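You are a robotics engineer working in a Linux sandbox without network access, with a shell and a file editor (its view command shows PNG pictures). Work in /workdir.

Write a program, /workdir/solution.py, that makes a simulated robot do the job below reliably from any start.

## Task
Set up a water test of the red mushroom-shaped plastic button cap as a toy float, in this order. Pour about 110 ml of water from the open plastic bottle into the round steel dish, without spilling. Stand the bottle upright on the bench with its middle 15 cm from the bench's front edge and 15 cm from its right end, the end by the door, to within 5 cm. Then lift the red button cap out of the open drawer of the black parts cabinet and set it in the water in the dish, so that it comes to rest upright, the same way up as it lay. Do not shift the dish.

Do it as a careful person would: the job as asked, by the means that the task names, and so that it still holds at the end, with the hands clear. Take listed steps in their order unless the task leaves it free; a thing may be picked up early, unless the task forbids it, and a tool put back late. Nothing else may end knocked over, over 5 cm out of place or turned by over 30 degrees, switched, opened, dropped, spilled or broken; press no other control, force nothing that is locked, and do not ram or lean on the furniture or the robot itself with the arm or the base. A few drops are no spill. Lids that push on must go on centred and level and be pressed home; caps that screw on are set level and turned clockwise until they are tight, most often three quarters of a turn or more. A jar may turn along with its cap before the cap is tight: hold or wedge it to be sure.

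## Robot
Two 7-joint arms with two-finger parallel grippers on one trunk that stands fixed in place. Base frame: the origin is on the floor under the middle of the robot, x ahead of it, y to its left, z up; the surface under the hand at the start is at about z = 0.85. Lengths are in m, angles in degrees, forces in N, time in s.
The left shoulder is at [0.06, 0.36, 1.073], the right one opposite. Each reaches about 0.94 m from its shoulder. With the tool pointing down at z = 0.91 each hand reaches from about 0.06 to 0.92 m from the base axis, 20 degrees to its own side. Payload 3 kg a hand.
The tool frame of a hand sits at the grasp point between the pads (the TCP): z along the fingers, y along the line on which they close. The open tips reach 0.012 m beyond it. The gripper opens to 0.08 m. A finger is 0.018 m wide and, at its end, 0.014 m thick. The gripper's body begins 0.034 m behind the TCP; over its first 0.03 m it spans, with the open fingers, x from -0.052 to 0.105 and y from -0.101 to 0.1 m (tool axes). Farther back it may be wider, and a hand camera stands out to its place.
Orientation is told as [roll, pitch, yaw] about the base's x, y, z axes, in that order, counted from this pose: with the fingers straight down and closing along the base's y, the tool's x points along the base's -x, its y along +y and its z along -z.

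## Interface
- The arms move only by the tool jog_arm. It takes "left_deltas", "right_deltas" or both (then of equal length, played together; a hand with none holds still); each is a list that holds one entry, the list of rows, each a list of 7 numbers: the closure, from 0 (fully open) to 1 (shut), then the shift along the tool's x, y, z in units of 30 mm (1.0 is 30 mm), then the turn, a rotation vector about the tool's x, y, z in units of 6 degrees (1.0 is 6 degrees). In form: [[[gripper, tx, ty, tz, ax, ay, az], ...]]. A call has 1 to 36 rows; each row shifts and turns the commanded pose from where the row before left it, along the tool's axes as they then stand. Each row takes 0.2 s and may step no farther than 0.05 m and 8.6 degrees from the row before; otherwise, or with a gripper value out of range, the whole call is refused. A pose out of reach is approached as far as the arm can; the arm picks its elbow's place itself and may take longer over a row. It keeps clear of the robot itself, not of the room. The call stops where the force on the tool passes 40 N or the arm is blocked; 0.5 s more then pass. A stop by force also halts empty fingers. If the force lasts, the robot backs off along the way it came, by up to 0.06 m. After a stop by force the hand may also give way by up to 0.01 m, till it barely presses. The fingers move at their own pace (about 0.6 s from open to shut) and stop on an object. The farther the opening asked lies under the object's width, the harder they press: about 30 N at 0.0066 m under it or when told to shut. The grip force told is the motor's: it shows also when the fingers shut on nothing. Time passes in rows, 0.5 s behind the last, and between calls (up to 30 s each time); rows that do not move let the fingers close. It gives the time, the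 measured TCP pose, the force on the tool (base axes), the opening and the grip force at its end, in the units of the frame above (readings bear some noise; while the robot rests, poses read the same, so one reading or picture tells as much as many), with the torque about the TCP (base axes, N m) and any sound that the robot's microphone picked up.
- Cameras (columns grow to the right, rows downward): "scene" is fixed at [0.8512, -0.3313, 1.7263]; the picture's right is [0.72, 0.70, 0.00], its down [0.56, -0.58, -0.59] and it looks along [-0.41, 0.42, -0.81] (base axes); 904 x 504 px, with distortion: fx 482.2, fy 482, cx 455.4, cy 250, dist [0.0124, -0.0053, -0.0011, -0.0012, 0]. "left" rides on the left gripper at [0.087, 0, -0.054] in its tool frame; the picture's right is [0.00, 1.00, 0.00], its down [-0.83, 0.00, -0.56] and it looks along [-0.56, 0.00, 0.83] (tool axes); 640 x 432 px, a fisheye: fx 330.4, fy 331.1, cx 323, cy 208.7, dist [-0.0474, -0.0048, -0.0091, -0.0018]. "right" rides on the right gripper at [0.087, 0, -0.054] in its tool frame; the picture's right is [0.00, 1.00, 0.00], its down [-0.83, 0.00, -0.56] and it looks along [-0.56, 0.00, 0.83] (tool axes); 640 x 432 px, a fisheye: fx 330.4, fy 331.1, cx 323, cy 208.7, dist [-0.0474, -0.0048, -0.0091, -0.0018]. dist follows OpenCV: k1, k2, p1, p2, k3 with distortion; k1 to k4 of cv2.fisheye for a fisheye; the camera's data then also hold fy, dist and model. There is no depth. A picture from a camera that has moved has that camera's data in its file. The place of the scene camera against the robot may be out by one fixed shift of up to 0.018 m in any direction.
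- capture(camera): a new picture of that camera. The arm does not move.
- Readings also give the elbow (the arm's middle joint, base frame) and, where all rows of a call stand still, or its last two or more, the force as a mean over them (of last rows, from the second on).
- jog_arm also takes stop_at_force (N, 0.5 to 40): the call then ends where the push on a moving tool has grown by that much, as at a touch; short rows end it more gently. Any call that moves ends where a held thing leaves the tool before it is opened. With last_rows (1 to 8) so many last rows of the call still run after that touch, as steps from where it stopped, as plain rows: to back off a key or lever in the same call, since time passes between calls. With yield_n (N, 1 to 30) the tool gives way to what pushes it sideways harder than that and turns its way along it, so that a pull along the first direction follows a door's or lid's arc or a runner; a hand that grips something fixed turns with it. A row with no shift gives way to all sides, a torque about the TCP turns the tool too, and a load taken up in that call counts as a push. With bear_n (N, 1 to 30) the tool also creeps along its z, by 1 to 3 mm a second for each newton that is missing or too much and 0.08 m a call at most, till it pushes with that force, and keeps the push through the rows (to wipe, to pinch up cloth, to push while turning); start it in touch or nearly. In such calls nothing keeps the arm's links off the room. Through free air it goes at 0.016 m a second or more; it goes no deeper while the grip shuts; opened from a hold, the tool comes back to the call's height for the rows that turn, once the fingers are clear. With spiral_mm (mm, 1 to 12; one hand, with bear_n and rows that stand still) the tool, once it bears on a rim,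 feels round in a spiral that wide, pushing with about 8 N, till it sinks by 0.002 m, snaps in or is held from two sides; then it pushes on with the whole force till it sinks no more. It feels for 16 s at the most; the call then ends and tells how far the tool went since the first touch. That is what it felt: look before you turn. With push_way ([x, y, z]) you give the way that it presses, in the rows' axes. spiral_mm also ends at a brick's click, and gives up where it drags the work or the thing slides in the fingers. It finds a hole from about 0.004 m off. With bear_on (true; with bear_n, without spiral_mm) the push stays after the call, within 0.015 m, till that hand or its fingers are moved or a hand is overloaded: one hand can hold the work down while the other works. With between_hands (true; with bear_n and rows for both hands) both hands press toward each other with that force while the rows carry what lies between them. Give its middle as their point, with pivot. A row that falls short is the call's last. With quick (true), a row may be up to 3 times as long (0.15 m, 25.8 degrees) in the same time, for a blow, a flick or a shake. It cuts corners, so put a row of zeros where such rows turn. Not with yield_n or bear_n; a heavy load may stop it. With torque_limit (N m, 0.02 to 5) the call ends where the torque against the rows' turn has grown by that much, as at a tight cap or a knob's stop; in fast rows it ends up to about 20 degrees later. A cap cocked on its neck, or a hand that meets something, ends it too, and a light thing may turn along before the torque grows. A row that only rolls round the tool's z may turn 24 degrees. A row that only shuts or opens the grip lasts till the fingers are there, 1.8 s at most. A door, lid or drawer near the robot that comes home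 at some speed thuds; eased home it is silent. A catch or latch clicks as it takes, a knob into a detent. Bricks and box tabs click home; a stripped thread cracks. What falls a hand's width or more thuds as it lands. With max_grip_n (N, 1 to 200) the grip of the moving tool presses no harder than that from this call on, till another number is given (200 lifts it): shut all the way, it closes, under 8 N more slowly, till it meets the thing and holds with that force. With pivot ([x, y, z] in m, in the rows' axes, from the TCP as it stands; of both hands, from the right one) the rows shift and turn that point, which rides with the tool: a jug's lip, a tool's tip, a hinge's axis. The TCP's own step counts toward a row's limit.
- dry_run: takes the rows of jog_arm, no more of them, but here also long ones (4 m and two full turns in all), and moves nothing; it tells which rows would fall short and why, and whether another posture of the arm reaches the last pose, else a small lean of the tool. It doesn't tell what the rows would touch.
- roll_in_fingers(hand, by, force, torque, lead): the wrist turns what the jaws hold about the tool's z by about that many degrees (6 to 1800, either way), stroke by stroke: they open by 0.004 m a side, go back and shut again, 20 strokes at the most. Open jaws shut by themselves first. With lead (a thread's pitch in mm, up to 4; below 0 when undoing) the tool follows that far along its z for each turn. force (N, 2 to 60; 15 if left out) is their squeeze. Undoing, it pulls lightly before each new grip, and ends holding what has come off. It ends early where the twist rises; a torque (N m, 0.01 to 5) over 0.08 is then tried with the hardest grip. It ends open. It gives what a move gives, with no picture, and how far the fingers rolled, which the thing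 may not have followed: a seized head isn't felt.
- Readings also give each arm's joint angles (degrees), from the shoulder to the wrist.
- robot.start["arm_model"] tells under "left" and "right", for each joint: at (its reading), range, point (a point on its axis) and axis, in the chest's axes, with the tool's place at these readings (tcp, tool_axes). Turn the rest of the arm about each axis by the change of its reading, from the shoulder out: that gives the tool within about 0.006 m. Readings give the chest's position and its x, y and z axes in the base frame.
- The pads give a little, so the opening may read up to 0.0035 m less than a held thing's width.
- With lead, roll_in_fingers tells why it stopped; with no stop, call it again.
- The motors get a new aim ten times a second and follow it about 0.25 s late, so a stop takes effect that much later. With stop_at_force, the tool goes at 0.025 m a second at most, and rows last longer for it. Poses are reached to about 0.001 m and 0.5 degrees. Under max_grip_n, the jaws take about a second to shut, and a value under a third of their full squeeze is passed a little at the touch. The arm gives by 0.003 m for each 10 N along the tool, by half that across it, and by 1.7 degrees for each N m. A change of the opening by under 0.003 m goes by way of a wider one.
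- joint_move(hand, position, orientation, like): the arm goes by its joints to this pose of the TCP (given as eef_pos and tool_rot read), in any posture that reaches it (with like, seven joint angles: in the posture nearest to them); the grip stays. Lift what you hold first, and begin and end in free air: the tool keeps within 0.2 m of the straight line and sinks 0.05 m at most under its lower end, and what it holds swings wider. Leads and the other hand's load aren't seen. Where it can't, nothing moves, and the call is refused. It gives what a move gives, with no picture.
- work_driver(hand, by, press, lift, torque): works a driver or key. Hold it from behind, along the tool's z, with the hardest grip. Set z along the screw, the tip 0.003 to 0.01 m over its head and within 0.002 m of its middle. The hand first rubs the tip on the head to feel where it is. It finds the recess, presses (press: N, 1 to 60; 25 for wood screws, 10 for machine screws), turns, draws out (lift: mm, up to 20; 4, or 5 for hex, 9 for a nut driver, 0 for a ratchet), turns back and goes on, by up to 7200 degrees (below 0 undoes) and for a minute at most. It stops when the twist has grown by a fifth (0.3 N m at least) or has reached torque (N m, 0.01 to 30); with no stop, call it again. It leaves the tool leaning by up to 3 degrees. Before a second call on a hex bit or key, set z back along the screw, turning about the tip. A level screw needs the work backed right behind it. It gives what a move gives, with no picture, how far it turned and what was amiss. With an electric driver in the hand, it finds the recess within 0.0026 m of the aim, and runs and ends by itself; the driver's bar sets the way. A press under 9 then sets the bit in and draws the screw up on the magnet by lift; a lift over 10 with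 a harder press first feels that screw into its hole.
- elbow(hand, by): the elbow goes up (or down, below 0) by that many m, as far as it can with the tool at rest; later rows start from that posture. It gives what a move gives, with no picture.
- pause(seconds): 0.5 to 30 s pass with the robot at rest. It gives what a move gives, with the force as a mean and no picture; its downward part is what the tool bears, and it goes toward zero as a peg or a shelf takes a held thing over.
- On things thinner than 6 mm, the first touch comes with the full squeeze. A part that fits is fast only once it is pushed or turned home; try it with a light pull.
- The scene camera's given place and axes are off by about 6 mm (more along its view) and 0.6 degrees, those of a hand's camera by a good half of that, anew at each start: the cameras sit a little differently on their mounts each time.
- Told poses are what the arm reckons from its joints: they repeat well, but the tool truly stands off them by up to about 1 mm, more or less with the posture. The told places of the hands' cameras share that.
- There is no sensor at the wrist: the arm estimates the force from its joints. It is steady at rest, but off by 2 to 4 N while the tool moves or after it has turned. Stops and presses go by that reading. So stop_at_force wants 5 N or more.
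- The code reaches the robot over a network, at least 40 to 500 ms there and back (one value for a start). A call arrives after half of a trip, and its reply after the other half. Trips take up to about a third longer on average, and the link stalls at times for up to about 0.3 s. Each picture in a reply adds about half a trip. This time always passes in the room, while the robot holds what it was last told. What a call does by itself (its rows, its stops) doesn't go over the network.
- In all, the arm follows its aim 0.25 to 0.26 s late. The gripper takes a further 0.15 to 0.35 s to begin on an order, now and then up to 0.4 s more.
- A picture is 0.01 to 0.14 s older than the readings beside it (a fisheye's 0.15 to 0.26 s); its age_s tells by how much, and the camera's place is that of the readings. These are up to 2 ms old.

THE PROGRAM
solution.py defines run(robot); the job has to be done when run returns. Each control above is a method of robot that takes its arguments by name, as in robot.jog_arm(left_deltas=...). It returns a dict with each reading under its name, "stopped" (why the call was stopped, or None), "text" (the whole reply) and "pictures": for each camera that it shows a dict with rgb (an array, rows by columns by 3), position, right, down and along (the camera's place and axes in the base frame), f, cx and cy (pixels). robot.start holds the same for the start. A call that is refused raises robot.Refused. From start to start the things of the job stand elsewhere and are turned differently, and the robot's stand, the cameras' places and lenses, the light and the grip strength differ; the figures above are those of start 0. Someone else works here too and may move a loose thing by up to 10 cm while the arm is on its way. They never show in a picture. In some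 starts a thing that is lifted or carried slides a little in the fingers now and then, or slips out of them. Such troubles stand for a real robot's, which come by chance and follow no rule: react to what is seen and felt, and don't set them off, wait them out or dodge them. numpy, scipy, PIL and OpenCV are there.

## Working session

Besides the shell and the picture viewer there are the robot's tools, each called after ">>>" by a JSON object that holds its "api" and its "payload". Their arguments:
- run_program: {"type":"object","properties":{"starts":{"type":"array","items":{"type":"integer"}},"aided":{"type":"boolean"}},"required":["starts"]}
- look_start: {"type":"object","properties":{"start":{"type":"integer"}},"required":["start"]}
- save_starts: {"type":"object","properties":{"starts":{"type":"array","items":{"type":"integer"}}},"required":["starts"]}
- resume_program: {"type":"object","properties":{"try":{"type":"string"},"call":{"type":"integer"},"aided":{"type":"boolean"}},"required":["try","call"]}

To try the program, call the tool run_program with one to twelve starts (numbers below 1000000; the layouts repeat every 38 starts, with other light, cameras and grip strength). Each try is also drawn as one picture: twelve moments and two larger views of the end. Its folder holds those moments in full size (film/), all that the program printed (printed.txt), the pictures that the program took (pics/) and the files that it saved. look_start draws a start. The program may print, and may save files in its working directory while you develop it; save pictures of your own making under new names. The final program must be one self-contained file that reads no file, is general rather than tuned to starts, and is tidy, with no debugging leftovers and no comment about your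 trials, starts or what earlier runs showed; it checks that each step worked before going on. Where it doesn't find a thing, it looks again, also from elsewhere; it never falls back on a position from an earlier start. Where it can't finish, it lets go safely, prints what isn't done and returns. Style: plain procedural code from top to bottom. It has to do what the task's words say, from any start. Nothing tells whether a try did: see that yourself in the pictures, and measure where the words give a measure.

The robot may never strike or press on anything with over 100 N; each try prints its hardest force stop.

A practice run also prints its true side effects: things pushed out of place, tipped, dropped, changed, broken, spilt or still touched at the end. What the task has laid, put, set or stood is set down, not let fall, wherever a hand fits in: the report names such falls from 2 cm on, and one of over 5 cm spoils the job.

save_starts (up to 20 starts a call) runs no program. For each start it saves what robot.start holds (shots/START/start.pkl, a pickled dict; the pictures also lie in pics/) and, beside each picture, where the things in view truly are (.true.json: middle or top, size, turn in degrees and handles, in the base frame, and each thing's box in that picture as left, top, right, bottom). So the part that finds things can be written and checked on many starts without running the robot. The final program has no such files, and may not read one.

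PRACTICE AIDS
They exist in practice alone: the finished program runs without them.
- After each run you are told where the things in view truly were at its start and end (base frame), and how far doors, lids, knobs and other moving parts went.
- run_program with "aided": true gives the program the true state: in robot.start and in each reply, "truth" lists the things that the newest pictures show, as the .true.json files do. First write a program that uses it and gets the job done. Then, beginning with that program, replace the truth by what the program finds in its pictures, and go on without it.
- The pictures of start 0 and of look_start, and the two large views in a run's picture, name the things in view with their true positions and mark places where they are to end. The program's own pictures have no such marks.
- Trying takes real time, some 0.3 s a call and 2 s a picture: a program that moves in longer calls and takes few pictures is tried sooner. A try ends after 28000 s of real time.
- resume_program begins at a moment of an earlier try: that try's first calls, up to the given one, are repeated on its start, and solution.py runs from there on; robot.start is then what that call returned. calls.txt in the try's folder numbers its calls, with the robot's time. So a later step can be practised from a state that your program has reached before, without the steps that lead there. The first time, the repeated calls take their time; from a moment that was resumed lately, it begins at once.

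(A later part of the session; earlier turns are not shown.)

>>> {"api": "run_program", "payload": {"starts": [44,61,62,65,66,69,70,71,73,74,75,39], "aided": true}}

```text
start 44: the program ran to its end; ended at 284 s after 111 calls; force stops 0; side effects: none; picture: runs/024_start44/film.png
truly, at the start (base frame, m): distilled water bottle middle [0.385, -0.176, 0.929], turned 43.0 degrees; parts dish middle [0.356, -0.035, 0.867], turned 50.0 degrees; bench front strip top [0.41, 0.65, 0.85], turned -90.0 degrees; mushroom button cap middle [0.877, 0.021, 0.907], turned -90.0 degrees; lid middle [0.6, -0.18, 0.858], turned -90.0 degrees
truly, at the end (base frame, m): distilled water bottle middle [0.428, -0.17, 0.929], turned 5.0 degrees; parts dish middle [0.356, -0.035, 0.867], turned 50.0 degrees; bench front strip top [0.41, 0.65, 0.85], turned -90.0 degrees; mushroom button cap middle [0.363, -0.035, 0.868], turned -75.0 degrees; lid middle [0.6, -0.18, 0.858], turned -90.0 degrees; servo angle dial middle [0.591, 0.638, 0.889], turned to -0.0 degrees (shut -90.0, open 90.0); jumper wire middle [0.556, 0.678, 0.852], turned 50.0 degrees; servo tester switch middle [0.587, 0.594, 0.882], turned to -12.0 degrees (shut -12.0, open 12.0)
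truly, parts that move: servos drawer slides from 0 (shut) to 118 (open) mm: 0 at the start, 0 to 0 on the way, 0 at the end; caps drawer slides from 0 (shut) to 118 (open) mm: 0 at the start, 0 to 0 on the way, 0 at the end; batteries drawer slides from 0 (shut) to 118 (open) mm: 0 at the start, 0 to 0 on the way, 0 at the end; wire drawer slides from 0 (shut) to 118 (open) mm: 0 at the start, 0 to 0 on the way, 0 at the end; fifth-lowest-row fifth-from-left drawer slides from 0 (shut) to 118 (open) mm: 0 at the start, 0 to 0 on the way, 0 at the end; fifth-lowest-row fourth-from-left drawer slides from 0 (shut) to 118 (open) mm: 0 at the start, 0 to 0 on the way, 0 at the end; bolts drawer slides from 0 (shut) to 118 (open) mm: 0 at the start, 0 to 0 on the way, 0 at the end; gears drawer slides from 0 (shut) to 118 (open) mm: 0 at the start, 0 to 0 on the way, 0 at the end
Poured 115 ml.
Setback: the cap was not seen lying level in the dish.
Done.

start 61: the program ran to its end; ended at 431 s after 162 calls; force stops 0; side effects: none; picture: runs/024_start61/film.png
truly, at the start (base frame, m): distilled water bottle middle [0.633, -0.046, 0.929], turned -163.0 degrees; parts dish middle [0.381, 0.251, 0.867], turned -128.0 degrees; bench front strip top [0.41, 0.65, 0.85], turned -90.0 degrees; mushroom button cap middle [0.877, 0.021, 0.907], turned -90.0 degrees; lid middle [0.6, -0.18, 0.858], turned -90.0 degrees; relay middle [0.96, -0.02, 1.11], turned -90.0 degrees; sweep button middle [0.587, 0.558, 0.883], slid to -0.0 (shut 0.0, open 0.003); battery pack middle [0.641, 0.562, 0.896], turned -90.0 degrees; servo tester switch middle [0.587, 0.594, 0.882], turned to -12.0 degrees (shut -12.0, open 12.0); project box middle [0.877,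 0.021, 0.886], turned -90.0 degrees; breadboard middle [1.0, 0.021, 1.195], turned -96.0 degrees; battery box middle [0.975, 0.029, 1.013], turned -91.0 degrees; bottom-row far-right drawer middle [0.903, 0.021, 0.889], slid to 0.115 (shut 0.0, open 0.118)
truly, at the end (base frame, m): distilled water bottle middle [0.432, -0.169, 0.929], turned -55.0 degrees; parts dish middle [0.381, 0.251, 0.867], turned -128.0 degrees; bench front strip top [0.41, 0.65, 0.85], turned -90.0 degrees; mushroom button cap middle [0.382, 0.257, 0.868], turned -4.0 degrees; sweep button middle [0.587, 0.558, 0.883], slid to -0.0 (shut 0.0, open 0.003); battery pack middle [0.641, 0.562, 0.896], turned -90.0 degrees
truly, parts that move: sweep button slides from 0 (shut) to 3 (open) mm: -0 at the start, -0 to -0 on the way, -0 at the end; servo tester switch turns from -12 (shut) to 12 (open) degrees: -12 at the start, -12 to -12 on the way, -12 at the end; bottom-row far-right drawer slides from 0 (shut) to 118 (open) mm: 115 at the start, 114.4 to 115 on the way, 114.4 at the end; servos drawer slides from 0 (shut) to 118 (open) mm: 0 at the start, 0 to 0 on the way, 0 at the end; batteries drawer slides from 0 (shut) to 118 (open) mm: 0 at the start, 0 to 0 on the way, 0 at the end; fifth-lowest-row fifth-from-left drawer slides from 0 (shut) to 118 (open) mm: 0 at the start, 0 to 0 on the way, 0 at the end; fifth-lowest-row fourth-from-left drawer slides from 0 (shut) to 118 (open) mm: 0 at the start, 0 to 0 on the way, 0 at the end; bolts drawer slides from 0 (shut) to 118 (open) mm: 0 at the start, 0 to 0 on the way, 0 at the end
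Setback: the bottle slid in the fingers and needs a new grip.
Poured 116 ml.
Done.

start 62: the program ran to its end; ended at 321 s after 125 calls; force stops 0; side effects: none; picture: runs/024_start62/film.png
truly, at the start (base frame, m): distilled water bottle middle [0.769, -0.106, 0.929], turned -104.0 degrees; parts dish middle [0.429, 0.109, 0.867], turned 22.0 degrees; bench front strip top [0.41, 0.6, 0.85], turned -90.0 degrees; mushroom button cap middle [0.877, -0.029, 0.907], turned -90.0 degrees; lid middle [0.6, -0.23, 0.858], turned -90.0 degrees; wide printed plate middle [0.983, 0.09, 1.0], turned -90.0 degrees; project box middle [0.877, -0.029, 0.886], turned -90.0 degrees; fifth-lowest-row fourth-from-left drawer middle [1.019, 0.18, 1.112], slid to 0.0 (shut 0.0, open 0.118); caps drawer middle [1.019, 0.18, 1.157], slid to 0.0 (shut 0.0, open 0.118); fifth-lowest-row fifth-from-left drawer middle [1.019, 0.12, 1.112], slid to 0.0 (shut 0.0, open 0.118); servos drawer middle [1.019, 0.12, 1.157], slid to 0.0 (shut 0.0, open 0.118); fourth-lowest-row fourth-from-left drawer middle [1.019, 0.18, 1.067], slid to 0.0 (shut 0.0, open 0.118); battery pack middle [0.641, 0.512, 0.896], turned -90.0 degrees; fourth-lowest-row fifth-from-left drawer middle [1.019, 0.12, 1.067], slid to 0.0 (shut 0.0, open 0.118); fifth-lowest-row third-from-left drawer middle [1.019, 0.239, 1.112], slid to 0.0 (shut 0.0, open 0.118); wire drawer middle [1.018, 0.209, 1.2], slid to 0.0 (shut 0.0, open 0.118)
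truly, at the end (base frame, m): distilled water bottle middle [0.427, -0.224, 0.929], turned -154.0 degrees; parts dish middle [0.429, 0.109, 0.867], turned 22.0 degrees; bench front strip top [0.41, 0.6, 0.85], turned -90.0 degrees; mushroom button cap middle [0.436, 0.11, 0.867], turned -90.0 degrees; jumper wire middle [0.557, 0.628, 0.852], turned 50.0 degrees; alcohol dispenser dish middle [0.6, 0.9, 0.95], slid to -0.0 (shut 0.0, open 0.007); servo angle dial middle [0.591, 0.588, 0.889], turned to -0.0 degrees (shut -90.0, open 90.0); lid middle [0.6, -0.23, 0.858], turned -90.0 degrees; jumper wire middle [0.579, 0.751, 0.852], turned -55.0 degrees
truly, parts that move: fifth-lowest-row fourth-from-left drawer slides from 0 (shut) to 118 (open) mm: 0 at the start, 0 to 0 on the way, 0 at the end; caps drawer slides from 0 (shut) to 118 (open) mm: 0 at the start, 0 to 0 on the way, 0 at the end; fifth-lowest-row fifth-from-left drawer slides from 0 (shut) to 118 (open) mm: 0 at the start, 0 to 0 on the way, 0 at the end; servos drawer slides from 0 (shut) to 118 (open) mm: 0 at the start, 0 to 0 on the way, 0 at the end; fourth-lowest-row fourth-from-left drawer slides from 0 (shut) to 118 (open) mm: 0 at the start, 0 to 0 on the way, 0 at the end; fourth-lowest-row fifth-from-left drawer slides from 0 (shut) to 118 (open) mm: 0 at the start, 0 to 0 on the way, 0 at the end; fifth-lowest-row third-from-left drawer slides from 0 (shut) to 118 (open) mm: 0 at the start, 0 to 0 on the way, 0 at the end; wire drawer slides from 0 (shut) to 118 (open) mm: 0 at the start, 0 to 0 on the way, 0 at the end
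Poured 112 ml.
Done.

start 65: the program ran to its end; ended at 258 s after 90 calls; force stops 0; side effects: none; picture: runs/024_start65/film.png
truly, at the start (base frame, m): distilled water bottle middle [0.668, -0.114, 0.929], turned -128.0 degrees; parts dish middle [0.474, 0.259, 0.867], turned -54.0 degrees; bench front strip top [0.41, 0.6, 0.85], turned -90.0 degrees; mushroom button cap middle [0.877, -0.029, 0.907], turned -90.0 degrees; lid middle [0.6, -0.23, 0.858], turned -90.0 degrees; sweep button middle [0.587, 0.508, 0.883], slid to -0.0 (shut 0.0, open 0.003); battery pack middle [0.641, 0.512, 0.896], turned -90.0 degrees; servo tester switch middle [0.587, 0.544, 0.882], turned to -12.0 degrees (shut -12.0, open 12.0); servo horn middle [0.649, 0.578, 0.921], turned to -0.0 degrees (shut -92.0, open 92.0); servo tester middle [0.615, 0.55, 0.884], turned -90.0 degrees; servo angle dial middle [0.591, 0.588, 0.889], turned to -0.0 degrees (shut -90.0, open 90.0); project box middle [0.877, -0.029, 0.886], turned -90.0 degrees
truly, at the end (base frame, m): distilled water bottle middle [0.437, -0.219, 0.929], turned -88.0 degrees; parts dish middle [0.474, 0.259, 0.867], turned -54.0 degrees; bench front strip top [0.41, 0.6, 0.85], turned -90.0 degrees; mushroom button cap middle [0.482, 0.261, 0.867], turned -90.0 degrees; sweep button middle [0.587, 0.508, 0.883], slid to -0.0 (shut 0.0, open 0.003); battery pack middle [0.641, 0.512, 0.896], turned -90.0 degrees; servo tester switch middle [0.587, 0.544, 0.882], turned to -12.0 degrees (shut -12.0, open 12.0); servo tester middle [0.615, 0.55, 0.884], turned -90.0 degrees; servo horn middle [0.649, 0.578, 0.921], turned to -0.0 degrees (shut -92.0, open 92.0); servo angle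 dial middle [0.591, 0.588, 0.889], turned to -0.0 degrees (shut -90.0, open 90.0); jumper wire middle [0.557, 0.628, 0.852], turned 50.0 degrees; alcohol dispenser dish middle [0.6, 0.9, 0.95], slid to -0.0 (shut 0.0, open 0.007)
truly, parts that move: sweep button slides from 0 (shut) to 3 (open) mm: -0 at the start, -0 to -0 on the way, -0 at the end; servo tester switch turns from -12 (shut) to 12 (open) degrees: -12 at the start, -12 to -12 on the way, -12 at the end; servo horn turns from -92 (shut) to 92 (open) degrees: -0 at the start, -0 to -0 on the way, -0 at the end; servo angle dial turns from -90 (shut) to 90 (open) degrees: -0 at the start, -0 to -0 on the way, -0 at the end; wire drawer slides from 0 (shut) to 118 (open) mm: 0 at the start, 0 to 0 on the way, 0 at the end; alcohol dispenser dish slides from 0 (shut) to 7 (open) mm: -0 at the start, -0 to -0 on the way, -0 at the end; bottom-row far-right drawer slides from 0 (shut) to 118 (open) mm: 115 at the start, 114.5 to 115.2 on the way, 115.2 at the end; fifth-lowest-row far-right drawer slides from 0 (shut) to 118 (open) mm: 4 at the start, 4 to 4 on the way, 4 at the end
Poured 110 ml.
Done.

start 66: the program ran to its end; ended at 364 s after 151 calls; force stops 0; side effects: none; picture: runs/024_start66/film.png
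truly, at the start (base frame, m): distilled water bottle middle [0.681, -0.265, 0.929], turned 157.0 degrees; parts dish middle [0.503, 0.172, 0.867], turned 105.0 degrees; bench front strip top [0.41, 0.6, 0.85], turned -90.0 degrees; mushroom button cap middle [0.877, -0.029, 0.907], turned -90.0 degrees; lid middle [0.6, -0.23, 0.858], turned -90.0 degrees; sweep button middle [0.587, 0.508, 0.883], slid to -0.0 (shut 0.0, open 0.003); battery pack middle [0.641, 0.512, 0.896], turned -90.0 degrees; servo tester switch middle [0.587, 0.544, 0.882], turned to -12.0 degrees (shut -12.0, open 12.0); servo horn middle [0.649, 0.578, 0.921], turned to -0.0 degrees (shut -92.0, open 92.0)
truly, at the end (base frame, m): distilled water bottle middle [0.425, -0.227, 0.929], turned -65.0 degrees; parts dish middle [0.503, 0.172, 0.867], turned 105.0 degrees; bench front strip top [0.41, 0.6, 0.85], turned -90.0 degrees; mushroom button cap middle [0.517, 0.175, 0.867], turned -90.0 degrees; sweep button middle [0.587, 0.508, 0.883], slid to -0.0 (shut 0.0, open 0.003); battery pack middle [0.641, 0.512, 0.896], turned -90.0 degrees; servo tester switch middle [0.587, 0.544, 0.882], turned to -12.0 degrees (shut -12.0, open 12.0); jumper wire middle [0.557, 0.628, 0.852], turned 50.0 degrees; alcohol dispenser dish middle [0.6, 0.9, 0.95], slid to -0.0 (shut 0.0, open 0.007); servo angle dial middle [0.591, 0.588, 0.889], turned to -0.0 degrees (shut -90.0, open 90.0); jumper wire middle [0.579, 0.751, 0.852], turned -55.0 degrees
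truly, parts that move: sweep button slides from 0 (shut) to 3 (open) mm: -0 at the start, -0 to -0 on the way, -0 at the end; servo tester switch turns from -12 (shut) to 12 (open) degrees: -12 at the start, -12 to -12 on the way, -12 at the end; servo horn turns from -92 (shut) to 92 (open) degrees: -0 at the start, -0 to -0 on the way, -0 at the end; wire drawer slides from 0 (shut) to 118 (open) mm: 0 at the start, 0 to 0 on the way, 0 at the end; caps drawer slides from 0 (shut) to 118 (open) mm: 0 at the start, 0 to 0 on the way, 0 at the end; gears drawer slides from 0 (shut) to 118 (open) mm: 0 at the start, 0 to 0 on the way, 0 at the end; fifth-lowest-row fourth-from-left drawer slides from 0 (shut) to 118 (open) mm: 0 at the start, 0 to 0 on the way, 0 at the end; fifth-lowest-row third-from-left drawer slides from 0 (shut) to 118 (open) mm: 0 at the start, 0 to 0 on the way, 0 at the end
Setback: the bottle slid in the fingers and needs a new grip.
Setback: the bottle slid in the fingers and needs a new grip.
Poured 106 ml.
Done.

start 69: the program ran to its end; ended at 255 s after 100 calls; force stops 0; side effects: none; picture: runs/024_start69/film.png
truly, at the start (base frame, m): distilled water bottle middle [0.645, -0.131, 0.929], turned 99.0 degrees; parts dish middle [0.32, 0.102, 0.867], turned -14.0 degrees; bench front strip top [0.36, 0.65, 0.85], turned -90.0 degrees; mushroom button cap middle [0.827, 0.021, 0.907], turned -90.0 degrees; lid middle [0.55, -0.18, 0.858], turned -90.0 degrees; fifth-lowest-row fourth-from-left drawer middle [0.969, 0.23, 1.112], slid to 0.0 (shut 0.0, open 0.118); caps drawer middle [0.969, 0.23, 1.157], slid to 0.0 (shut 0.0, open 0.118); fifth-lowest-row fifth-from-left drawer middle [0.969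, 0.17, 1.112], slid to 0.0 (shut 0.0, open 0.118); servos drawer middle [0.969, 0.17, 1.157], slid to 0.0 (shut 0.0, open 0.118); fourth-lowest-row fourth-from-left drawer middle [0.969, 0.23, 1.067], slid to 0.0 (shut 0.0, open 0.118); fourth-lowest-row fifth-from-left drawer middle [0.969, 0.17, 1.067], slid to 0.0 (shut 0.0, open 0.118); wire drawer middle [0.968, 0.26, 1.2], slid to 0.0 (shut 0.0, open 0.118); fifth-lowest-row third-from-left drawer middle [0.969, 0.289, 1.112], slid to 0.0 (shut 0.0, open 0.118); gears drawer middle [0.969, 0.289, 1.157], slid to 0.0 (shut 0.0, open 0.118); batteries drawer middle [0.968, 0.14, 1.2], slid to 0.0 (shut 0.0, open 0.118); fifth-lowest-row sixth-from-left drawer middle [0.969, 0.111, 1.112], slid to 0.0 (shut 0.0, open 0.118)
truly, at the end (base frame, m): distilled water bottle middle [0.382, -0.169, 0.929], turned 140.0 degrees; parts dish middle [0.32, 0.102, 0.867], turned -14.0 degrees; bench front strip top [0.36, 0.65, 0.85], turned -90.0 degrees; mushroom button cap middle [0.325, 0.106, 0.868], turned -50.0 degrees; lid middle [0.55, -0.18, 0.858], turned -90.0 degrees
truly, parts that move: fifth-lowest-row fourth-from-left drawer slides from 0 (shut) to 118 (open) mm: 0 at the start, 0 to 0 on the way, 0 at the end; caps drawer slides from 0 (shut) to 118 (open) mm: 0 at the start, 0 to 0 on the way, 0 at the end; fifth-lowest-row fifth-from-left drawer slides from 0 (shut) to 118 (open) mm: 0 at the start, 0 to 0 on the way, 0 at the end; servos drawer slides from 0 (shut) to 118 (open) mm: 0 at the start, 0 to 0 on the way, 0 at the end; fourth-lowest-row fourth-from-left drawer slides from 0 (shut) to 118 (open) mm: 0 at the start, 0 to 0 on the way, 0 at the end; fourth-lowest-row fifth-from-left drawer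 slides from 0 (shut) to 118 (open) mm: 0 at the start, 0 to 0 on the way, 0 at the end; wire drawer slides from 0 (shut) to 118 (open) mm: 0 at the start, 0 to 0 on the way, 0 at the end; fifth-lowest-row third-from-left drawer slides from 0 (shut) to 118 (open) mm: 0 at the start, 0 to 0 on the way, 0 at the end
Poured 115 ml.
Done.

start 70: the program ran to its end; ended at 228 s after 91 calls; force stops 0; side effects: none; picture: runs/024_start70/film.png
truly, at the start (base frame, m): distilled water bottle middle [0.489, -0.193, 0.929], turned -87.0 degrees; parts dish middle [0.359, 0.111, 0.867], turned -116.0 degrees; bench front strip top [0.41, 0.6, 0.85], turned -90.0 degrees; mushroom button cap middle [0.877, -0.029, 0.907], turned -90.0 degrees; lid middle [0.6, -0.23, 0.858], turned -90.0 degrees; wire drawer middle [1.018, 0.209, 1.2], slid to 0.0 (shut 0.0, open 0.118); caps drawer middle [1.019, 0.18, 1.157], slid to 0.0 (shut 0.0, open 0.118); gears drawer middle [1.019, 0.239, 1.157], slid to 0.0 (shut 0.0, open 0.118); servos drawer middle [1.019, 0.12, 1.157], slid to 0.0 (shut 0.0, open 0.118); fifth-lowest-row fourth-from-left drawer middle [1.019, 0.18, 1.112], slid to 0.0 (shut 0.0, open 0.118); fifth-lowest-row third-from-left drawer middle [1.019, 0.239, 1.112], slid to 0.0 (shut 0.0, open 0.118); terminals drawer middle [1.019, 0.299, 1.157], slid to 0.0 (shut 0.0, open 0.118); batteries drawer middle [1.018, 0.09, 1.2], slid to 0.0 (shut 0.0, open 0.118); boards drawer middle [1.018, 0.329, 1.2], slid to 0.0 (shut 0.0, open 0.118); fifth-lowest-row fifth-from-left drawer middle [1.019, 0.12, 1.112], slid to 0.0 (shut 0.0, open 0.118); fifth-lowest-row second-from-left drawer middle [1.019, 0.299, 1.112], slid to 0.0 (shut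 0.0, open 0.118)
truly, at the end (base frame, m): distilled water bottle middle [0.428, -0.22, 0.929], turned -137.0 degrees; parts dish middle [0.359, 0.111, 0.867], turned -116.0 degrees; bench front strip top [0.41, 0.6, 0.85], turned -90.0 degrees; mushroom button cap middle [0.364, 0.111, 0.868], turned -90.0 degrees; jumper wire middle [0.557, 0.628, 0.852], turned 50.0 degrees; alcohol dispenser dish middle [0.6, 0.9, 0.95], slid to -0.0 (shut 0.0, open 0.007); servo angle dial middle [0.591, 0.588, 0.889], turned to -0.0 degrees (shut -90.0, open 90.0); jumper wire middle [0.579, 0.751, 0.852], turned -55.0 degrees
truly, parts that move: wire drawer slides from 0 (shut) to 118 (open) mm: 0 at the start, 0 to 0 on the way, 0 at the end; caps drawer slides from 0 (shut) to 118 (open) mm: 0 at the start, 0 to 0 on the way, 0 at the end; gears drawer slides from 0 (shut) to 118 (open) mm: 0 at the start, 0 to 0 on the way, 0 at the end; servos drawer slides from 0 (shut) to 118 (open) mm: 0 at the start, 0 to 0 on the way, 0 at the end; fifth-lowest-row fourth-from-left drawer slides from 0 (shut) to 118 (open) mm: 0 at the start, 0 to 0 on the way, 0 at the end; fifth-lowest-row third-from-left drawer slides from 0 (shut) to 118 (open) mm: 0 at the start, 0 to 0 on the way, 0 at the end; terminals drawer slides from 0 (shut) to 118 (open) mm: 0 at the start, 0 to 0 on the way, 0 at the end; batteries drawer slides from 0 (shut) to 118 (open) mm: 0 at the start, 0 to 0 on the way, 0 at the end
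Poured 109 ml.
Done.

start 71: the program ran to its end; ended at 295 s after 110 calls; force stops 0; side effects: none; picture: runs/024_start71/film.png
truly, at the start (base frame, m): distilled water bottle middle [0.359, -0.181, 0.929], turned -144.0 degrees; parts dish middle [0.473, -0.004, 0.867], turned 92.0 degrees; bench front strip top [0.41, 0.6, 0.85], turned -90.0 degrees; mushroom button cap middle [0.877, -0.029, 0.907], turned -90.0 degrees; lid middle [0.6, -0.23, 0.858], turned -90.0 degrees; breadboard middle [0.969, 0.12, 1.068], turned -90.0 degrees; caps drawer middle [1.019, 0.18, 1.157], slid to 0.0 (shut 0.0, open 0.118); gears drawer middle [1.019, 0.239, 1.157], slid to 0.0 (shut 0.0, open 0.118); servos drawer middle [1.019, 0.12, 1.157], slid to 0.0 (shut 0.0, open 0.118); batteries drawer middle [1.018, 0.09, 1.2], slid to 0.0 (shut 0.0, open 0.118); fifth-lowest-row fourth-from-left drawer middle [1.019, 0.18, 1.112], slid to 0.0 (shut 0.0, open 0.118); fifth-lowest-row third-from-left drawer middle [1.019, 0.239, 1.112], slid to 0.0 (shut 0.0, open 0.118); terminals drawer middle [1.019, 0.299, 1.157], slid to 0.0 (shut 0.0, open 0.118); boards drawer middle [1.018, 0.329, 1.2], slid to 0.0 (shut 0.0, open 0.118); fifth-lowest-row fifth-from-left drawer middle [1.019, 0.12, 1.112], slid to 0.0 (shut 0.0, open 0.118); fifth-lowest-row second-from-left drawer middle [1.019, 0.299, 1.112], slid to 0.0 (shut 0.0, open 0.118)
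truly, at the end (base frame, m): distilled water bottle middle [0.428, -0.224, 0.929], turned -105.0 degrees; parts dish middle [0.473, -0.004, 0.867], turned 92.0 degrees; bench front strip top [0.41, 0.6, 0.85], turned -90.0 degrees; mushroom button cap middle [0.479, -0.003, 0.868], turned -101.0 degrees; lid middle [0.6, -0.23, 0.858], turned -90.0 degrees; jumper wire middle [0.556, 0.628, 0.852], turned 50.0 degrees; alcohol dispenser dish middle [0.6, 0.9, 0.95], slid to -0.0 (shut 0.0, open 0.007); servo angle dial middle [0.591, 0.588, 0.889], turned to -0.0 degrees (shut -90.0, open 90.0)
truly, parts that move: caps drawer slides from 0 (shut) to 118 (open) mm: 0 at the start, 0 to 0 on the way, 0 at the end; gears drawer slides from 0 (shut) to 118 (open) mm: 0 at the start, 0 to 0 on the way, 0 at the end; servos drawer slides from 0 (shut) to 118 (open) mm: 0 at the start, 0 to 0 on the way, 0 at the end; batteries drawer slides from 0 (shut) to 118 (open) mm: 0 at the start, 0 to 0 on the way, 0 at the end; fifth-lowest-row fourth-from-left drawer slides from 0 (shut) to 118 (open) mm: 0 at the start, 0 to 0 on the way, 0 at the end; fifth-lowest-row third-from-left drawer slides from 0 (shut) to 118 (open) mm: 0 at the start, 0 to 0 on the way, 0 at the end; terminals drawer slides from 0 (shut) to 118 (open) mm: 0 at the start, 0 to 0 on the way, 0 at the end; boards drawer slides from 0 (shut) to 118 (open) mm: 0 at the start, 0 to 0 on the way, 0 at the end
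Poured 108 ml.
Done.

start 73: the program ran to its end; ended at 240 s after 90 calls; force stops 0; side effects: none; picture: runs/024_start73/film.png
truly, at the start (base frame, m): distilled water bottle middle [0.311, -0.145, 0.929], turned 50.0 degrees; parts dish middle [0.347, 0.274, 0.867], turned -116.0 degrees; bench front strip top [0.36, 0.6, 0.85], turned -90.0 degrees; mushroom button cap middle [0.827, -0.029, 0.907], turned -90.0 degrees; lid middle [0.55, -0.23, 0.858], turned -90.0 degrees; battery pack middle [0.591, 0.512, 0.896], turned -90.0 degrees; sweep button middle [0.537, 0.508, 0.883], slid to -0.0 (shut 0.0, open 0.003); project box middle [0.827, -0.029, 0.886], turned -90.0 degrees; servo horn middle [0.599, 0.578, 0.921], turned to -0.0 degrees (shut -92.0, open 92.0); boards drawer middle [0.968, 0.329, 1.2], slid to 0.0 (shut 0.0, open 0.118); servo tester switch middle [0.537, 0.544, 0.882], turned to -12.0 degrees (shut -12.0, open 12.0); terminals drawer middle [0.969, 0.299, 1.157], slid to 0.0 (shut 0.0, open 0.118); bottom-row far-right drawer middle [0.853, -0.029, 0.889], slid to 0.115 (shut 0.0, open 0.118); relays drawer middle [0.969, 0.358, 1.157], slid to 0.0 (shut 0.0, open 0.118); fifth-lowest-row second-from-left drawer middle [0.969, 0.299, 1.112], slid to 0.0 (shut 0.0, open 0.118); gears drawer middle [0.969, 0.239, 1.157], slid to 0.0 (shut 0.0, open 0.118)
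truly, at the end (base frame, m): distilled water bottle middle [0.378, -0.218, 0.929], turned -29.0 degrees; parts dish middle [0.347, 0.274, 0.867], turned -116.0 degrees; bench front strip top [0.36, 0.6, 0.85], turned -90.0 degrees; mushroom button cap middle [0.352, 0.276, 0.868], turned -60.0 degrees; sweep button middle [0.537, 0.508, 0.883], slid to -0.0 (shut 0.0, open 0.003); servo tester switch middle [0.537, 0.544, 0.882], turned to -12.0 degrees (shut -12.0, open 12.0); battery pack middle [0.591, 0.512, 0.896], turned -90.0 degrees; alcohol dispenser dish middle [0.55, 0.9, 0.95], slid to -0.0 (shut 0.0, open 0.007); servo angle dial middle [0.541, 0.588, 0.889], turned to -0.0 degrees (shut -90.0, open 90.0); jumper wire middle [0.507, 0.628, 0.852], turned 50.0 degrees; servo tester middle [0.565, 0.55, 0.884], turned -90.0 degrees; jumper wire middle [0.529, 0.751, 0.852], turned -55.0 degrees; servo horn middle [0.599, 0.578, 0.921], turned to -0.0 degrees (shut -92.0, open 92.0); flux brush middle [0.538, 0.825, 0.866], turned -32.0 degrees; practice board middle [0.57, 0.69, 0.858], turned -86.0 degrees; alcohol dispenser middle [0.55, 0.9, 0.894], turned -90.0 degrees
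truly, parts that move: sweep button slides from 0 (shut) to 3 (open) mm: -0 at the start, -0 to -0 on the way, -0 at the end; servo horn turns from -92 (shut) to 92 (open) degrees: -0 at the start, -0 to -0 on the way, -0 at the end; boards drawer slides from 0 (shut) to 118 (open) mm: 0 at the start, 0 to 0 on the way, 0 at the end; servo tester switch turns from -12 (shut) to 12 (open) degrees: -12 at the start, -12 to -12 on the way, -12 at the end; terminals drawer slides from 0 (shut) to 118 (open) mm: 0 at the start, 0 to 0 on the way, 0 at the end; bottom-row far-right drawer slides from 0 (shut) to 118 (open) mm: 115 at the start, 114.5 to 115 on the way, 114.6 at the end; relays drawer slides from 0 (shut) to 118 (open) mm: 0 at the start, 0 to 0 on the way, 0 at the end; fifth-lowest-row second-from-left drawer slides from 0 (shut) to 118 (open) mm: 0 at the start, 0 to 0 on the way, 0 at the end
Poured 106 ml.
Done.

start 74: the program ran to its end; ended at 394 s after 148 calls; force stops 0; side effects: none; picture: runs/024_start74/film.png
truly, at the start (base frame, m): distilled water bottle middle [0.282, -0.114, 0.929], turned -88.0 degrees; parts dish middle [0.439, 0.241, 0.867], turned 83.0 degrees; bench front strip top [0.36, 0.6, 0.85], turned -90.0 degrees; mushroom button cap middle [0.827, -0.029, 0.907], turned -90.0 degrees; lid middle [0.55, -0.23, 0.858], turned -90.0 degrees; gears drawer middle [0.969, 0.239, 1.157], slid to 0.0 (shut 0.0, open 0.118); fifth-lowest-row third-from-left drawer middle [0.969, 0.239, 1.112], slid to 0.0 (shut 0.0, open 0.118); fifth-lowest-row second-from-left drawer middle [0.969, 0.299, 1.112], slid to 0.0 (shut 0.0, open 0.118); wire drawer middle [0.968, 0.21, 1.2], slid to 0.0 (shut 0.0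, open 0.118); boards drawer middle [0.968, 0.329, 1.2], slid to 0.0 (shut 0.0, open 0.118); fifth-lowest-row fourth-from-left drawer middle [0.969, 0.18, 1.112], slid to 0.0 (shut 0.0, open 0.118); fourth-lowest-row third-from-left drawer middle [0.969, 0.239, 1.067], slid to 0.0 (shut 0.0, open 0.118); battery pack middle [0.591, 0.512, 0.896], turned -90.0 degrees; fourth-lowest-row second-from-left drawer middle [0.969, 0.299, 1.067], slid to 0.0 (shut 0.0, open 0.118); fifth-lowest-row far-left drawer middle [0.969, 0.359, 1.112], slid to 0.0 (shut 0.0, open 0.118); fourth-lowest-row fourth-from-left drawer middle [0.969, 0.18, 1.067], slid to 0.0 (shut 0.0, open 0.118)
truly, at the end (base frame, m): distilled water bottle middle [0.38, -0.221, 0.929], turned 175.0 degrees; parts dish middle [0.439, 0.241, 0.867], turned 83.0 degrees; bench front strip top [0.36, 0.6, 0.85], turned -90.0 degrees; mushroom button cap middle [0.434, 0.232, 0.868], turned 7.0 degrees; sweep button middle [0.537, 0.508, 0.883], slid to -0.0 (shut 0.0, open 0.003); battery pack middle [0.591, 0.512, 0.896], turned -90.0 degrees; servo tester switch middle [0.537, 0.544, 0.882], turned to -12.0 degrees (shut -12.0, open 12.0); servo tester middle [0.565, 0.55, 0.884], turned -90.0 degrees; servo horn middle [0.599, 0.578, 0.921], turned to -0.0 degrees (shut -92.0, open 92.0); servo angle dial middle [0.541, 0.588, 0.889], turned to -0.0 degrees (shut -90.0, open 90.0)
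truly, parts that move: gears drawer slides from 0 (shut) to 118 (open) mm: 0 at the start, 0 to 0 on the way, 0 at the end; fifth-lowest-row third-from-left drawer slides from 0 (shut) to 118 (open) mm: 0 at the start, 0 to 0 on the way, 0 at the end; fifth-lowest-row second-from-left drawer slides from 0 (shut) to 118 (open) mm: 0 at the start, 0 to 0 on the way, 0 at the end; wire drawer slides from 0 (shut) to 118 (open) mm: 0 at the start, 0 to 0 on the way, 0 at the end; boards drawer slides from 0 (shut) to 118 (open) mm: 0 at the start, 0 to 0 on the way, 0 at the end; fifth-lowest-row fourth-from-left drawer slides from 0 (shut) to 118 (open) mm: 0 at the start, 0 to 0 on the way, 0 at the end; fourth-lowest-row third-from-left drawer slides from 0 (shut) to 118 (open) mm: 0 at the start, 0 to 0 on the way, 0 at the end; fourth-lowest-row second-from-left drawer slides from 0 (shut) to 118 (open) mm: 0 at the start, 0 to 0 on the way, 0 at the end
Poured 108 ml.
Setback: the cap slipped out of the fingers.
Setback: the fingers missed the cap.
Done.

start 75: the program ran to its end; ended at 350 s after 145 calls; force stops 0; side effects: none; picture: runs/024_start75/film.png
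truly, at the start (base frame, m): distilled water bottle middle [0.551, 0.088, 0.929], turned 38.0 degrees; parts dish middle [0.388, 0.193, 0.867], turned 36.0 degrees; bench front strip top [0.41, 0.6, 0.85], turned -90.0 degrees; mushroom button cap middle [0.877, -0.029, 0.907], turned -90.0 degrees; lid middle [0.6, -0.23, 0.858], turned -90.0 degrees; small motor middle [0.974, -0.048, 1.153], turned -87.0 degrees; breadboard middle [1.0, -0.029, 1.195], turned -96.0 degrees; sweep button middle [0.587, 0.508, 0.883], slid to -0.0 (shut 0.0, open 0.003); motors drawer middle [1.019, -0.059, 1.157], slid to 0.0 (shut 0.0, open 0.118); fifth-lowest-row far-right drawer middle [1.015, -0.059, 1.112], slid to 0.004 (shut 0.0, open 0.118); proto drawer middle [1.018, -0.029, 1.2], slid to 0.0 (shut 0.0, open 0.118); battery pack middle [0.641, 0.512, 0.896], turned -90.0 degrees
truly, at the end (base frame, m): distilled water bottle middle [0.43, -0.218, 0.929], turned -2.0 degrees; parts dish middle [0.388, 0.193, 0.867], turned 36.0 degrees; bench front strip top [0.41, 0.6, 0.85], turned -90.0 degrees; mushroom button cap middle [0.398, 0.196, 0.867], turned -88.0 degrees; sweep button middle [0.587, 0.508, 0.883], slid to -0.0 (shut 0.0, open 0.003); jumper wire middle [0.557, 0.628, 0.852], turned 50.0 degrees; alcohol dispenser dish middle [0.6, 0.9, 0.95], slid to -0.0 (shut 0.0, open 0.007); servo angle dial middle [0.591, 0.588, 0.889], turned to -0.0 degrees (shut -90.0, open 90.0); jumper wire middle [0.579, 0.751, 0.852], turned -55.0 degrees
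truly, parts that move: sweep button slides from 0 (shut) to 3 (open) mm: -0 at the start, -0 to -0 on the way, -0 at the end; motors drawer slides from 0 (shut) to 118 (open) mm: 0 at the start, 0 to 0 on the way, 0 at the end; fifth-lowest-row far-right drawer slides from 0 (shut) to 118 (open) mm: 4 at the start, 4 to 4 on the way, 4 at the end; proto drawer slides from 0 (shut) to 118 (open) mm: 0 at the start, 0 to 0 on the way, 0 at the end; wire drawer slides from 0 (shut) to 118 (open) mm: 0 at the start, 0 to 0 on the way, 0 at the end; caps drawer slides from 0 (shut) to 118 (open) mm: 0 at the start, 0 to 0 on the way, 0 at the end; gears drawer slides from 0 (shut) to 118 (open) mm: 0 at the start, 0 to 0 on the way, 0 at the end; fifth-lowest-row fourth-from-left drawer slides from 0 (shut) to 118 (open) mm: 0 at the start, 0 to 0 on the way, 0 at the end
Setback: the bottle is not where it stood.
Setback: the bottle is not where it stood.
Setback: the bottle is not where it stood.
Setback: the bottle is not where it stood.
Setback: the bottle is not where it stood.
Poured 110 ml.
Done.

start 39: the program ran to its end; ended at 239 s after 100 calls; force stops 0; side effects: none; picture: runs/024_start39/film.png
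truly, at the start (base frame, m): distilled water bottle middle [0.353, -0.222, 0.929], turned -68.0 degrees; parts dish middle [0.478, 0.315, 0.867], turned 64.0 degrees; bench front strip top [0.36, 0.6, 0.85], turned -90.0 degrees; mushroom button cap middle [0.827, -0.029, 0.907], turned -90.0 degrees; lid middle [0.55, -0.23, 0.858], turned -90.0 degrees; project box middle [0.827, -0.029, 0.886], turned -90.0 degrees; bottom-row far-right drawer middle [0.853, -0.029, 0.889], slid to 0.115 (shut 0.0, open 0.118); fifth-lowest-row far-right drawer middle [0.965, -0.059, 1.112], slid to 0.004 (shut 0.0, open 0.118); battery box middle [0.924, -0.021, 1.013], turned -91.0 degrees; motors drawer middle [0.969, -0.059, 1.157], slid to 0.0 (shut 0.0, open 0.118); sweep button middle [0.537, 0.508, 0.883], slid to -0.0 (shut 0.0, open 0.003); fourth-lowest-row far-right drawer middle [0.969, -0.059, 1.067], slid to 0.0 (shut 0.0, open 0.118); battery pack middle [0.591, 0.512, 0.896], turned -90.0 degrees; small motor middle [0.884, -0.043, 0.881], turned -10.0 degrees; narrow perfboard middle [0.93, -0.015, 0.962], turned -90.0 degrees; proto drawer middle [0.968, -0.029, 1.2], slid to 0.0 (shut 0.0, open 0.118)
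truly, at the end (base frame, m): distilled water bottle middle [0.377, -0.223, 0.929], turned -8.0 degrees; parts dish middle [0.478, 0.315, 0.867], turned 64.0 degrees; bench front strip top [0.36, 0.6, 0.85], turned -90.0 degrees; mushroom button cap middle [0.484, 0.316, 0.868], turned -90.0 degrees; sweep button middle [0.537, 0.508, 0.883], slid to -0.0 (shut 0.0, open 0.003); battery pack middle [0.591, 0.512, 0.896], turned -90.0 degrees; servo tester switch middle [0.537, 0.544, 0.882], turned to -12.0 degrees (shut -12.0, open 12.0); servo horn middle [0.599, 0.578, 0.921], turned to -0.0 degrees (shut -92.0, open 92.0); servo tester middle [0.565, 0.55, 0.884], turned -90.0 degrees; servo angle dial middle [0.541, 0.588, 0.889], turned to -0.0 degrees (shut -90.0, open 90.0); jumper wire middle [0.507, 0.628, 0.852], turned 50.0 degrees; alcohol dispenser dish middle [0.55, 0.9, 0.95], slid to -0.0 (shut 0.0, open 0.007); jumper wire middle [0.529, 0.751, 0.852], turned -55.0 degrees; flux brush middle [0.538, 0.825, 0.866], turned -32.0 degrees; practice board middle [0.57, 0.69, 0.858], turned -86.0 degrees; small capacitor middle [0.926, 0.347, 1.111], turned -90.0 degrees
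truly, parts that move: bottom-row far-right drawer slides from 0 (shut) to 118 (open) mm: 115 at the start, 114.1 to 115 on the way, 114.3 at the end; fifth-lowest-row far-right drawer slides from 0 (shut) to 118 (open) mm: 4 at the start, 4 to 4 on the way, 4 at the end; motors drawer slides from 0 (shut) to 118 (open) mm: 0 at the start, 0 to 0 on the way, 0 at the end; sweep button slides from 0 (shut) to 3 (open) mm: -0 at the start, -0 to -0 on the way, -0 at the end; fourth-lowest-row far-right drawer slides from 0 (shut) to 118 (open) mm: 0 at the start, 0 to 0 on the way, 0 at the end; proto drawer slides from 0 (shut) to 118 (open) mm: 0 at the start, 0 to 0 on the way, 0 at the end; wire drawer slides from 0 (shut) to 118 (open) mm: 0 at the start, 0 to 0 on the way, 0 at the end; caps drawer slides from 0 (shut) to 118 (open) mm: 0 at the start, 0 to 0 on the way, 0 at the end
Poured 115 ml.
Done.
```

```bash
cd /workdir; cat tmp/f2.txt; ./dm runs/024_* | grep '|'
```

```text
(0, 'flip', 0) 281 (0.01, 'screw') (8.0, 4, 'lower_cap') (0.39, 'carry_cap') [] 0
(1, 'flip', 0) 347 (0.01, 'screw') (17.0, 4, 'put_bottle') (0.69, 'turn_cap_over') ['Setback: the right arm has no safe way to go.'] 1
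(4, 'flip', 0) 359 (0.01, 'screw') (16.0, 7, 'go_home') (0.58, 'bring_to_dish') ['Setback: the right arm has no safe way to go.'] 1
(9, 'flip', 0) 289 (0.007, 'take_from_bench') (15.0, 4, 'put_bottle') (0.26, 'take_from_bench') [] 0
(11, 'flip', 0) 380 (0.01, 'screw') (15.0, 4, 'lies_upright') (0.39, 'take_from_bench') ['Setback: the upturned cap had to be moved to a free place.'] 1
(16, 'flip', 0) 342 (0.01, 'screw') (17.0, 4, 'put_bottle') (0.69, 'turn_cap_over') ['Setback: the right arm has no safe way to go.'] 1
(17, 'flip', 0) 331 (0.01, 'screw') (23.0, 7, 'find') (0.69, 'turn_cap_over') ['Setback: the left arm has no safe way to go.'] 1
(19, 'flip', 0) 330 (0.01, 'screw') (21.0, 7, 'find') (0.69, 'turn_cap_over') ['Setback: the left arm has no safe way to go.'] 1
(21, 'flip', 0) 346 (0.01, 'screw') (17.0, 4, 'put_bottle') (0.69, 'turn_cap_over') ['Setback: the right arm has no safe way to go.'] 1
(23, 'flip', 0) 284 (0.01, 'screw') (7.0, 4, 'lower_cap') (0.34, 'carry_cap') [] 0
(27, 'flip', 0) 352 (0.01, 'screw') (17.0, 4, 'carry_cap') (0.6, 'take_from_bench') ['Setback: the upturned cap had to be moved to a free place.'] 1
(34, 'flip', 0) 335 (0.01, 'screw') (18.0, 4, 'find') (0.69, 'turn_cap_over') ['Setback: the left arm has no safe way to go.'] 1
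(35, 'flip', 0) 329 (0.01, 'screw') (24.0, 7, 'find') (0.69, 'turn_cap_over') ['Setback: the left arm has no safe way to go.'] 1
38 runs, mean time 299.89473684210526
```

```bash
cd /workdir && ./lg runs/024_start75 | sed -n '/take_bottle/,$p' | grep -v jog | cut -c1-150 | head -34; echo; ./lg runs/024_start44 | tail -16 | cut -c1-150; echo;  ./lg runs/024_start74 | sed -n '/slipped/,/missed/p' | cut -c1-170
```

```text
PIC9 r look<take_bottle {b: [1,1,0],d: [1,1,0],c: [-8,1,0]}
 spot bottle 0.97 ((1.0),([0.554 ,0.0889,0.9862]))
 spot bottle 0.97 ((1.0),([0.5539,0.0889,0.9864]))
 look bottle [0.5517 0.0887 0.9909] off 0.0004 mount [-1.1 -1. -0.1 0.4 -0. -0.1]
PIC10 r look<take_bottle {b: [1,1,0],d: [1,1,0],c: [-8,1,0]}
 spot bottle 0.49 None
 spot bottle 0.49 None
SETBACK the bottle is not where it stood
 plan right 1.0 0 [0.525 0.134 1.093 -60. 50. ]
PIC11 r look<find {b: [1,1,0],d: [1,1,0],c: [-8,1,0]}
 spot bottle 0.99 ((1.0),([0.5517,0.0889,0.9894]))
 spot bottle 1.0 ((1.0),([0.5517,0.0889,0.9893]))
 look bottle [0.5518 0.0888 0.9909] off 0.0004 mount [-1.2 -1.1 -0.1 0.4 -0. -0.1]
 plan right 0.88 0 [0.549 0.089 0.931 -0. 10. ]
PIC12 r look<take_bottle {b: [1,1,0],d: [1,1,0],c: [-8,1,0]}
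 spot bottle 0.97 ((1.0),([0.554 ,0.0891,0.9866]))
 spot bottle 0.97 ((1.0),([0.5539,0.0891,0.987 ]))
 look bottle [0.5518 0.0889 0.991 ] off 0.0004 mount [-1.3 -1. -0.2 0.4 -0. -0.1]
PIC13 r look<take_bottle {b: [1,1,0],d: [1,1,0],c: [-8,1,0]}
 spot bottle 0.46 None
 spot bottle 0.47 None
SETBACK the bottle is not where it stood
 plan right 1.0 0 [0.525 0.134 1.093 -60. 50. ]
PIC14 r look<find {b: [1,1,0],d: [1,1,0],c: [-8,1,0]}
 spot bottle 1.0 ((1.0),([0.5515,0.0891,0.9882]))
 spot bottle 1.0 ((1.0),([0.5515,0.0891,0.9881]))
 look bottle [0.5518 0.089 0.991 ] off 0.0006 mount [-1.4 -1.1 -0.3 0.4 0. -0.1]
 plan right 0.88 0 [0.549 0.089 0.931 -0. 10. ]
PIC15 r look<take_bottle {b: [1,1,0],d: [1,1,0],c: [-8,1,0]}
 spot bottle 0.97 ((1.0),([0.554 ,0.0892,0.9861]))
 spot bottle 0.98 ((1.0),([0.5539,0.0892,0.9864]))
 look bottle [0.5517 0.0891 0.991 ] off 0.0002 mount [-1.4 -1.1 -0.3 0.4 0. -0.1]
PIC16 r look<take_bottle {b: [1,1,0],d: [1,1,0],c: [-8,1,0]}
 spot bottle 0.46 None

 jog l 249.8 5 [0.363 -0.034 0.968 9.815 54.9 ] err [0. -0.1 -0.1 0. 0. ] q [86 -2 -27 141 -56 42 -68] F [-0.8,-1.0,0.4] o 0.0473 0.2 
 jog l 253.3 15 [0.363 -0.032 1.1 9.815 55. ] err [-0.2 1.1 0.4 0. 0.1] q [90 -17 -27 135 -49 60 -80] F [0.4,-0.9,-1.0] o 0.0473 0.1 
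 jog l 254.5 3 [0.363 -0.032 1.1 9.77 54.899] err [0. 0. 0. -0. -0.1] q [90 -17 -27 135 -49 60 -80] F [0.0,-0.8,-0.2] o 0.0801 0.1 
 jog l 257.9 14 [0.579 0.2 1.18 30.001 90.4 ] err [-0.7 -0.3 -0.3 0. 0.4] q [92 -11 -70 106 -10 78 -125] F [0.3,-1.4,0.0] o 0.0801 0.0 
 jog l 262.0 1 [0.58 0.199 1.18 180. 90.2 ] err [-0.3 -0.6 0.3 0. 0.2] q [17 -4 0 107 0 77 17] F [-4.1,1.2,6.7] o 0.0801 0.0 
 jog l 266.7 21 [0.3 0.701 1.199 209.901 89.9 ] err [-0.1 0.7 -0.6 -0.1 -0.1] q [-10 -33 -35 125 -18 83 -8] F [-5.3,1.6,7.6] o 0.0801 0.1 
 jog r 271.9 23 [0.578 -0.199 1.179 -209.4 90. ] err [-1.8 1.3 -0.8 0.3 0. ] q [-1 -4 18 107 1 77 46] F [-0.9,-1.5,-1.0] o 0.0798 0.0 
 jog r 277.6 1 [0.58 -0.2 1.18 0. 89.9 ] err [-0.5 0.5 -0.2 0. -0.1] q [18 -4 -1 107 0 77 -163] F [0.0,-2.5,-0.2] o 0.0798 0.1 
 jog r 278.7 3 [0.58 -0.2 1.18 -0.001 89.8 ] err [0. -0.2 0.1 -0. -0.1] q [18 -4 -1 107 0 77 -163] F [-0.3,-1.9,-1.0] o 0.0465 0.0 
 plan right 1.0 0 [0.287 -0.021 1.064 -10. 45. ]
 jog r 282.4 14 [0.287 -0.021 1.065 -9.959 45.2 ] err [0.2 0.2 1.4 0. 0.2] q [21 -40 48 155 -22 42 -90] F [-1.6,-2.9,-1.9] o 0.0465 0.0 
PIC29 r look<find {b: [-1,-1,0],d: [-1,0,-1],c: [-1,1,17]}
 spot cap 1.0 ((1.0),([0.3678,-0.0359,0.8427]))
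 spot cap 1.0 ((1.0),([0.3675,-0.0358,0.8443]))
 look cap [0.3645 -0.0352 0.861 ] off 0.0026 mount [-2.6 1.3 -3.4 0.3 0. -0.1]
 jog r 284.2 3 [0.287 -0.021 1.1 -9.959 45.2 ] err [-0.3 0.1 -0.1 0. 0. ] q [23 -42 44 153 -20 47 -95] F [-1.7,-1.9,0.0] o 0.0465 0.0 

SETBACK the cap slipped out of the fingers
 jog r 213.1 5 [0.51 0.102 0.92 0.06 52.9 ] err [1.9 -1.4 0.3 -0.1 0. ] q [63 23 -16 118 -58 25 -81] F [-0.2,-0.9,-0.1] o 0.0468 0.1 
 jog r 217.5 19 [0.508 0.104 1.1 0.06 52.9 ] err [0. -0.1 -0.1 -0.1 0. ] q [60 6 -10 115 -42 42 -102] F [-0.6,-0.9,0.1] o 0.0468 0.1 
 jog r 218.8 3 [0.508 0.104 1.1 0.14 53.1 ] err [0.1 0. 0.5 0.1 0.2] q [60 6 -10 114 -42 42 -102] F [-0.3,-1.9,0.1] o 0.0798 0.0 
 jog r 222.2 14 [0.58 -0.2 1.181 -29.899 89.9 ] err [0.3 -0.2 0.8 0.1 -0.1] q [42 -4 -24 107 -2 77 -132] F [0.5,-0.7,-0.3] o 0.0798 0.1 
 jog r 223.8 1 [0.58 -0.2 1.18 0.3 90. ] err [0. -0.4 -0. 0.3 0. ] q [20 -4 -3 106 0 77 -163] F [-0.4,-0.7,-0.6] o 0.0798 0.1 
 jog r 225.0 3 [0.58 -0.2 1.18 0.2 90. ] err [0.1 0.3 0. -0.1 0. ] q [20 -4 -3 106 0 77 -163] F [0.1,-1.1,-1.0] o 0.0546 0.2 
 plan right 1.0 0 [0.432 0.104 1.036 -0. 45. ]
 jog r 228.8 14 [0.433 0.104 1.036 -0.312 45.1 ] err [1.2 -0.1 -0.2 -0.3 0.1] q [31 4 28 126 -65 44 -75] F [0.7,-0.4,0.7] o 0.0468 0.0 
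PIC24 r look<find {b: [-1,-1,0],d: [-1,0,0],c: [-17,91,-1,180]}
 spot cap 1.0 ((0.99),([0.5238,0.0102,0.8534]))
 spot cap 1.0 ((0.99),([0.5235,0.0105,0.8545]))
 look cap [0.5218 0.0126 0.861 ] off 0.0943 mount [1.8 1.9 2.3 0.4 -0.2 -0.2]
 plan right 1.0 0 [0.607 -0.018 0.93 -20. 130. ]
 jog r 236.2 29 [0.608 -0.018 0.931 -20.008 129.9 ] err [0.4 0.6 0.6 -0. -0.1] q [5 48 28 74 8 90 -133] F [0.4,-0.1,-1.2] o 0.0468 0.0 
PIC25 r lies_upright<take_from_bench {b: [-1,-1,0],d: [-1,0,0],c: [-3,0,-1,180]}
SLOPE 0.3287430992701937
 plan right 1.0 0 [0.522 0.013 0.876 -20. 90. ]
 jog r 240.6 14 [0.522 0.012 0.94 -19.701 90.1 ] err [-0.3 -0.2 -0.3 0.3 0.1] q [14 18 26 117 -10 47 -114] F [0.1,-0.3,0.1] o 0.0468 0.1 
PIC26 r look<take_from_bench {b: [-1,-1,0],d: [-1,0,0],c: [-3,0,-1,180]}
 spot cap 1.0 ((0.78),([0.5216,0.0127,0.8577]))
 spot cap 1.0 ((0.78),([0.5218,0.0127,0.8581]))
 look cap [0.5224 0.0122 0.8596] off 0.0015 mount [2. 2.1 2.3 0.5 -0.3 -0.2]
 jog r 242.6 5 [0.522 0.012 0.9 -20.099 90.1 ] err [-0. -0.6 -0.8 -0.1 0.1] q [15 23 24 117 -13 43 -112] F [-0.2,-0.8,-1.4] o 0.0468 0.1 
 jog r 244.3 4 [0.522 0.012 0.877 -20.1 89.8 ] err [-0.4 0.3 0.8 -0.1 -0.2] q [16 25 23 118 -15 40 -111] F [0.1,0.4,1.0] o 0.0468 0.0 
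 jog r 246.5 8 [0.523 0.012 0.877 -20.1 89.8 ] err [0.7 -0.7 0. 0. 0. ] q [16 25 23 118 -15 40 -111] F [-0.4,0.2,0.8] o 0.0 13.0 
SETBACK the fingers missed the cap
```

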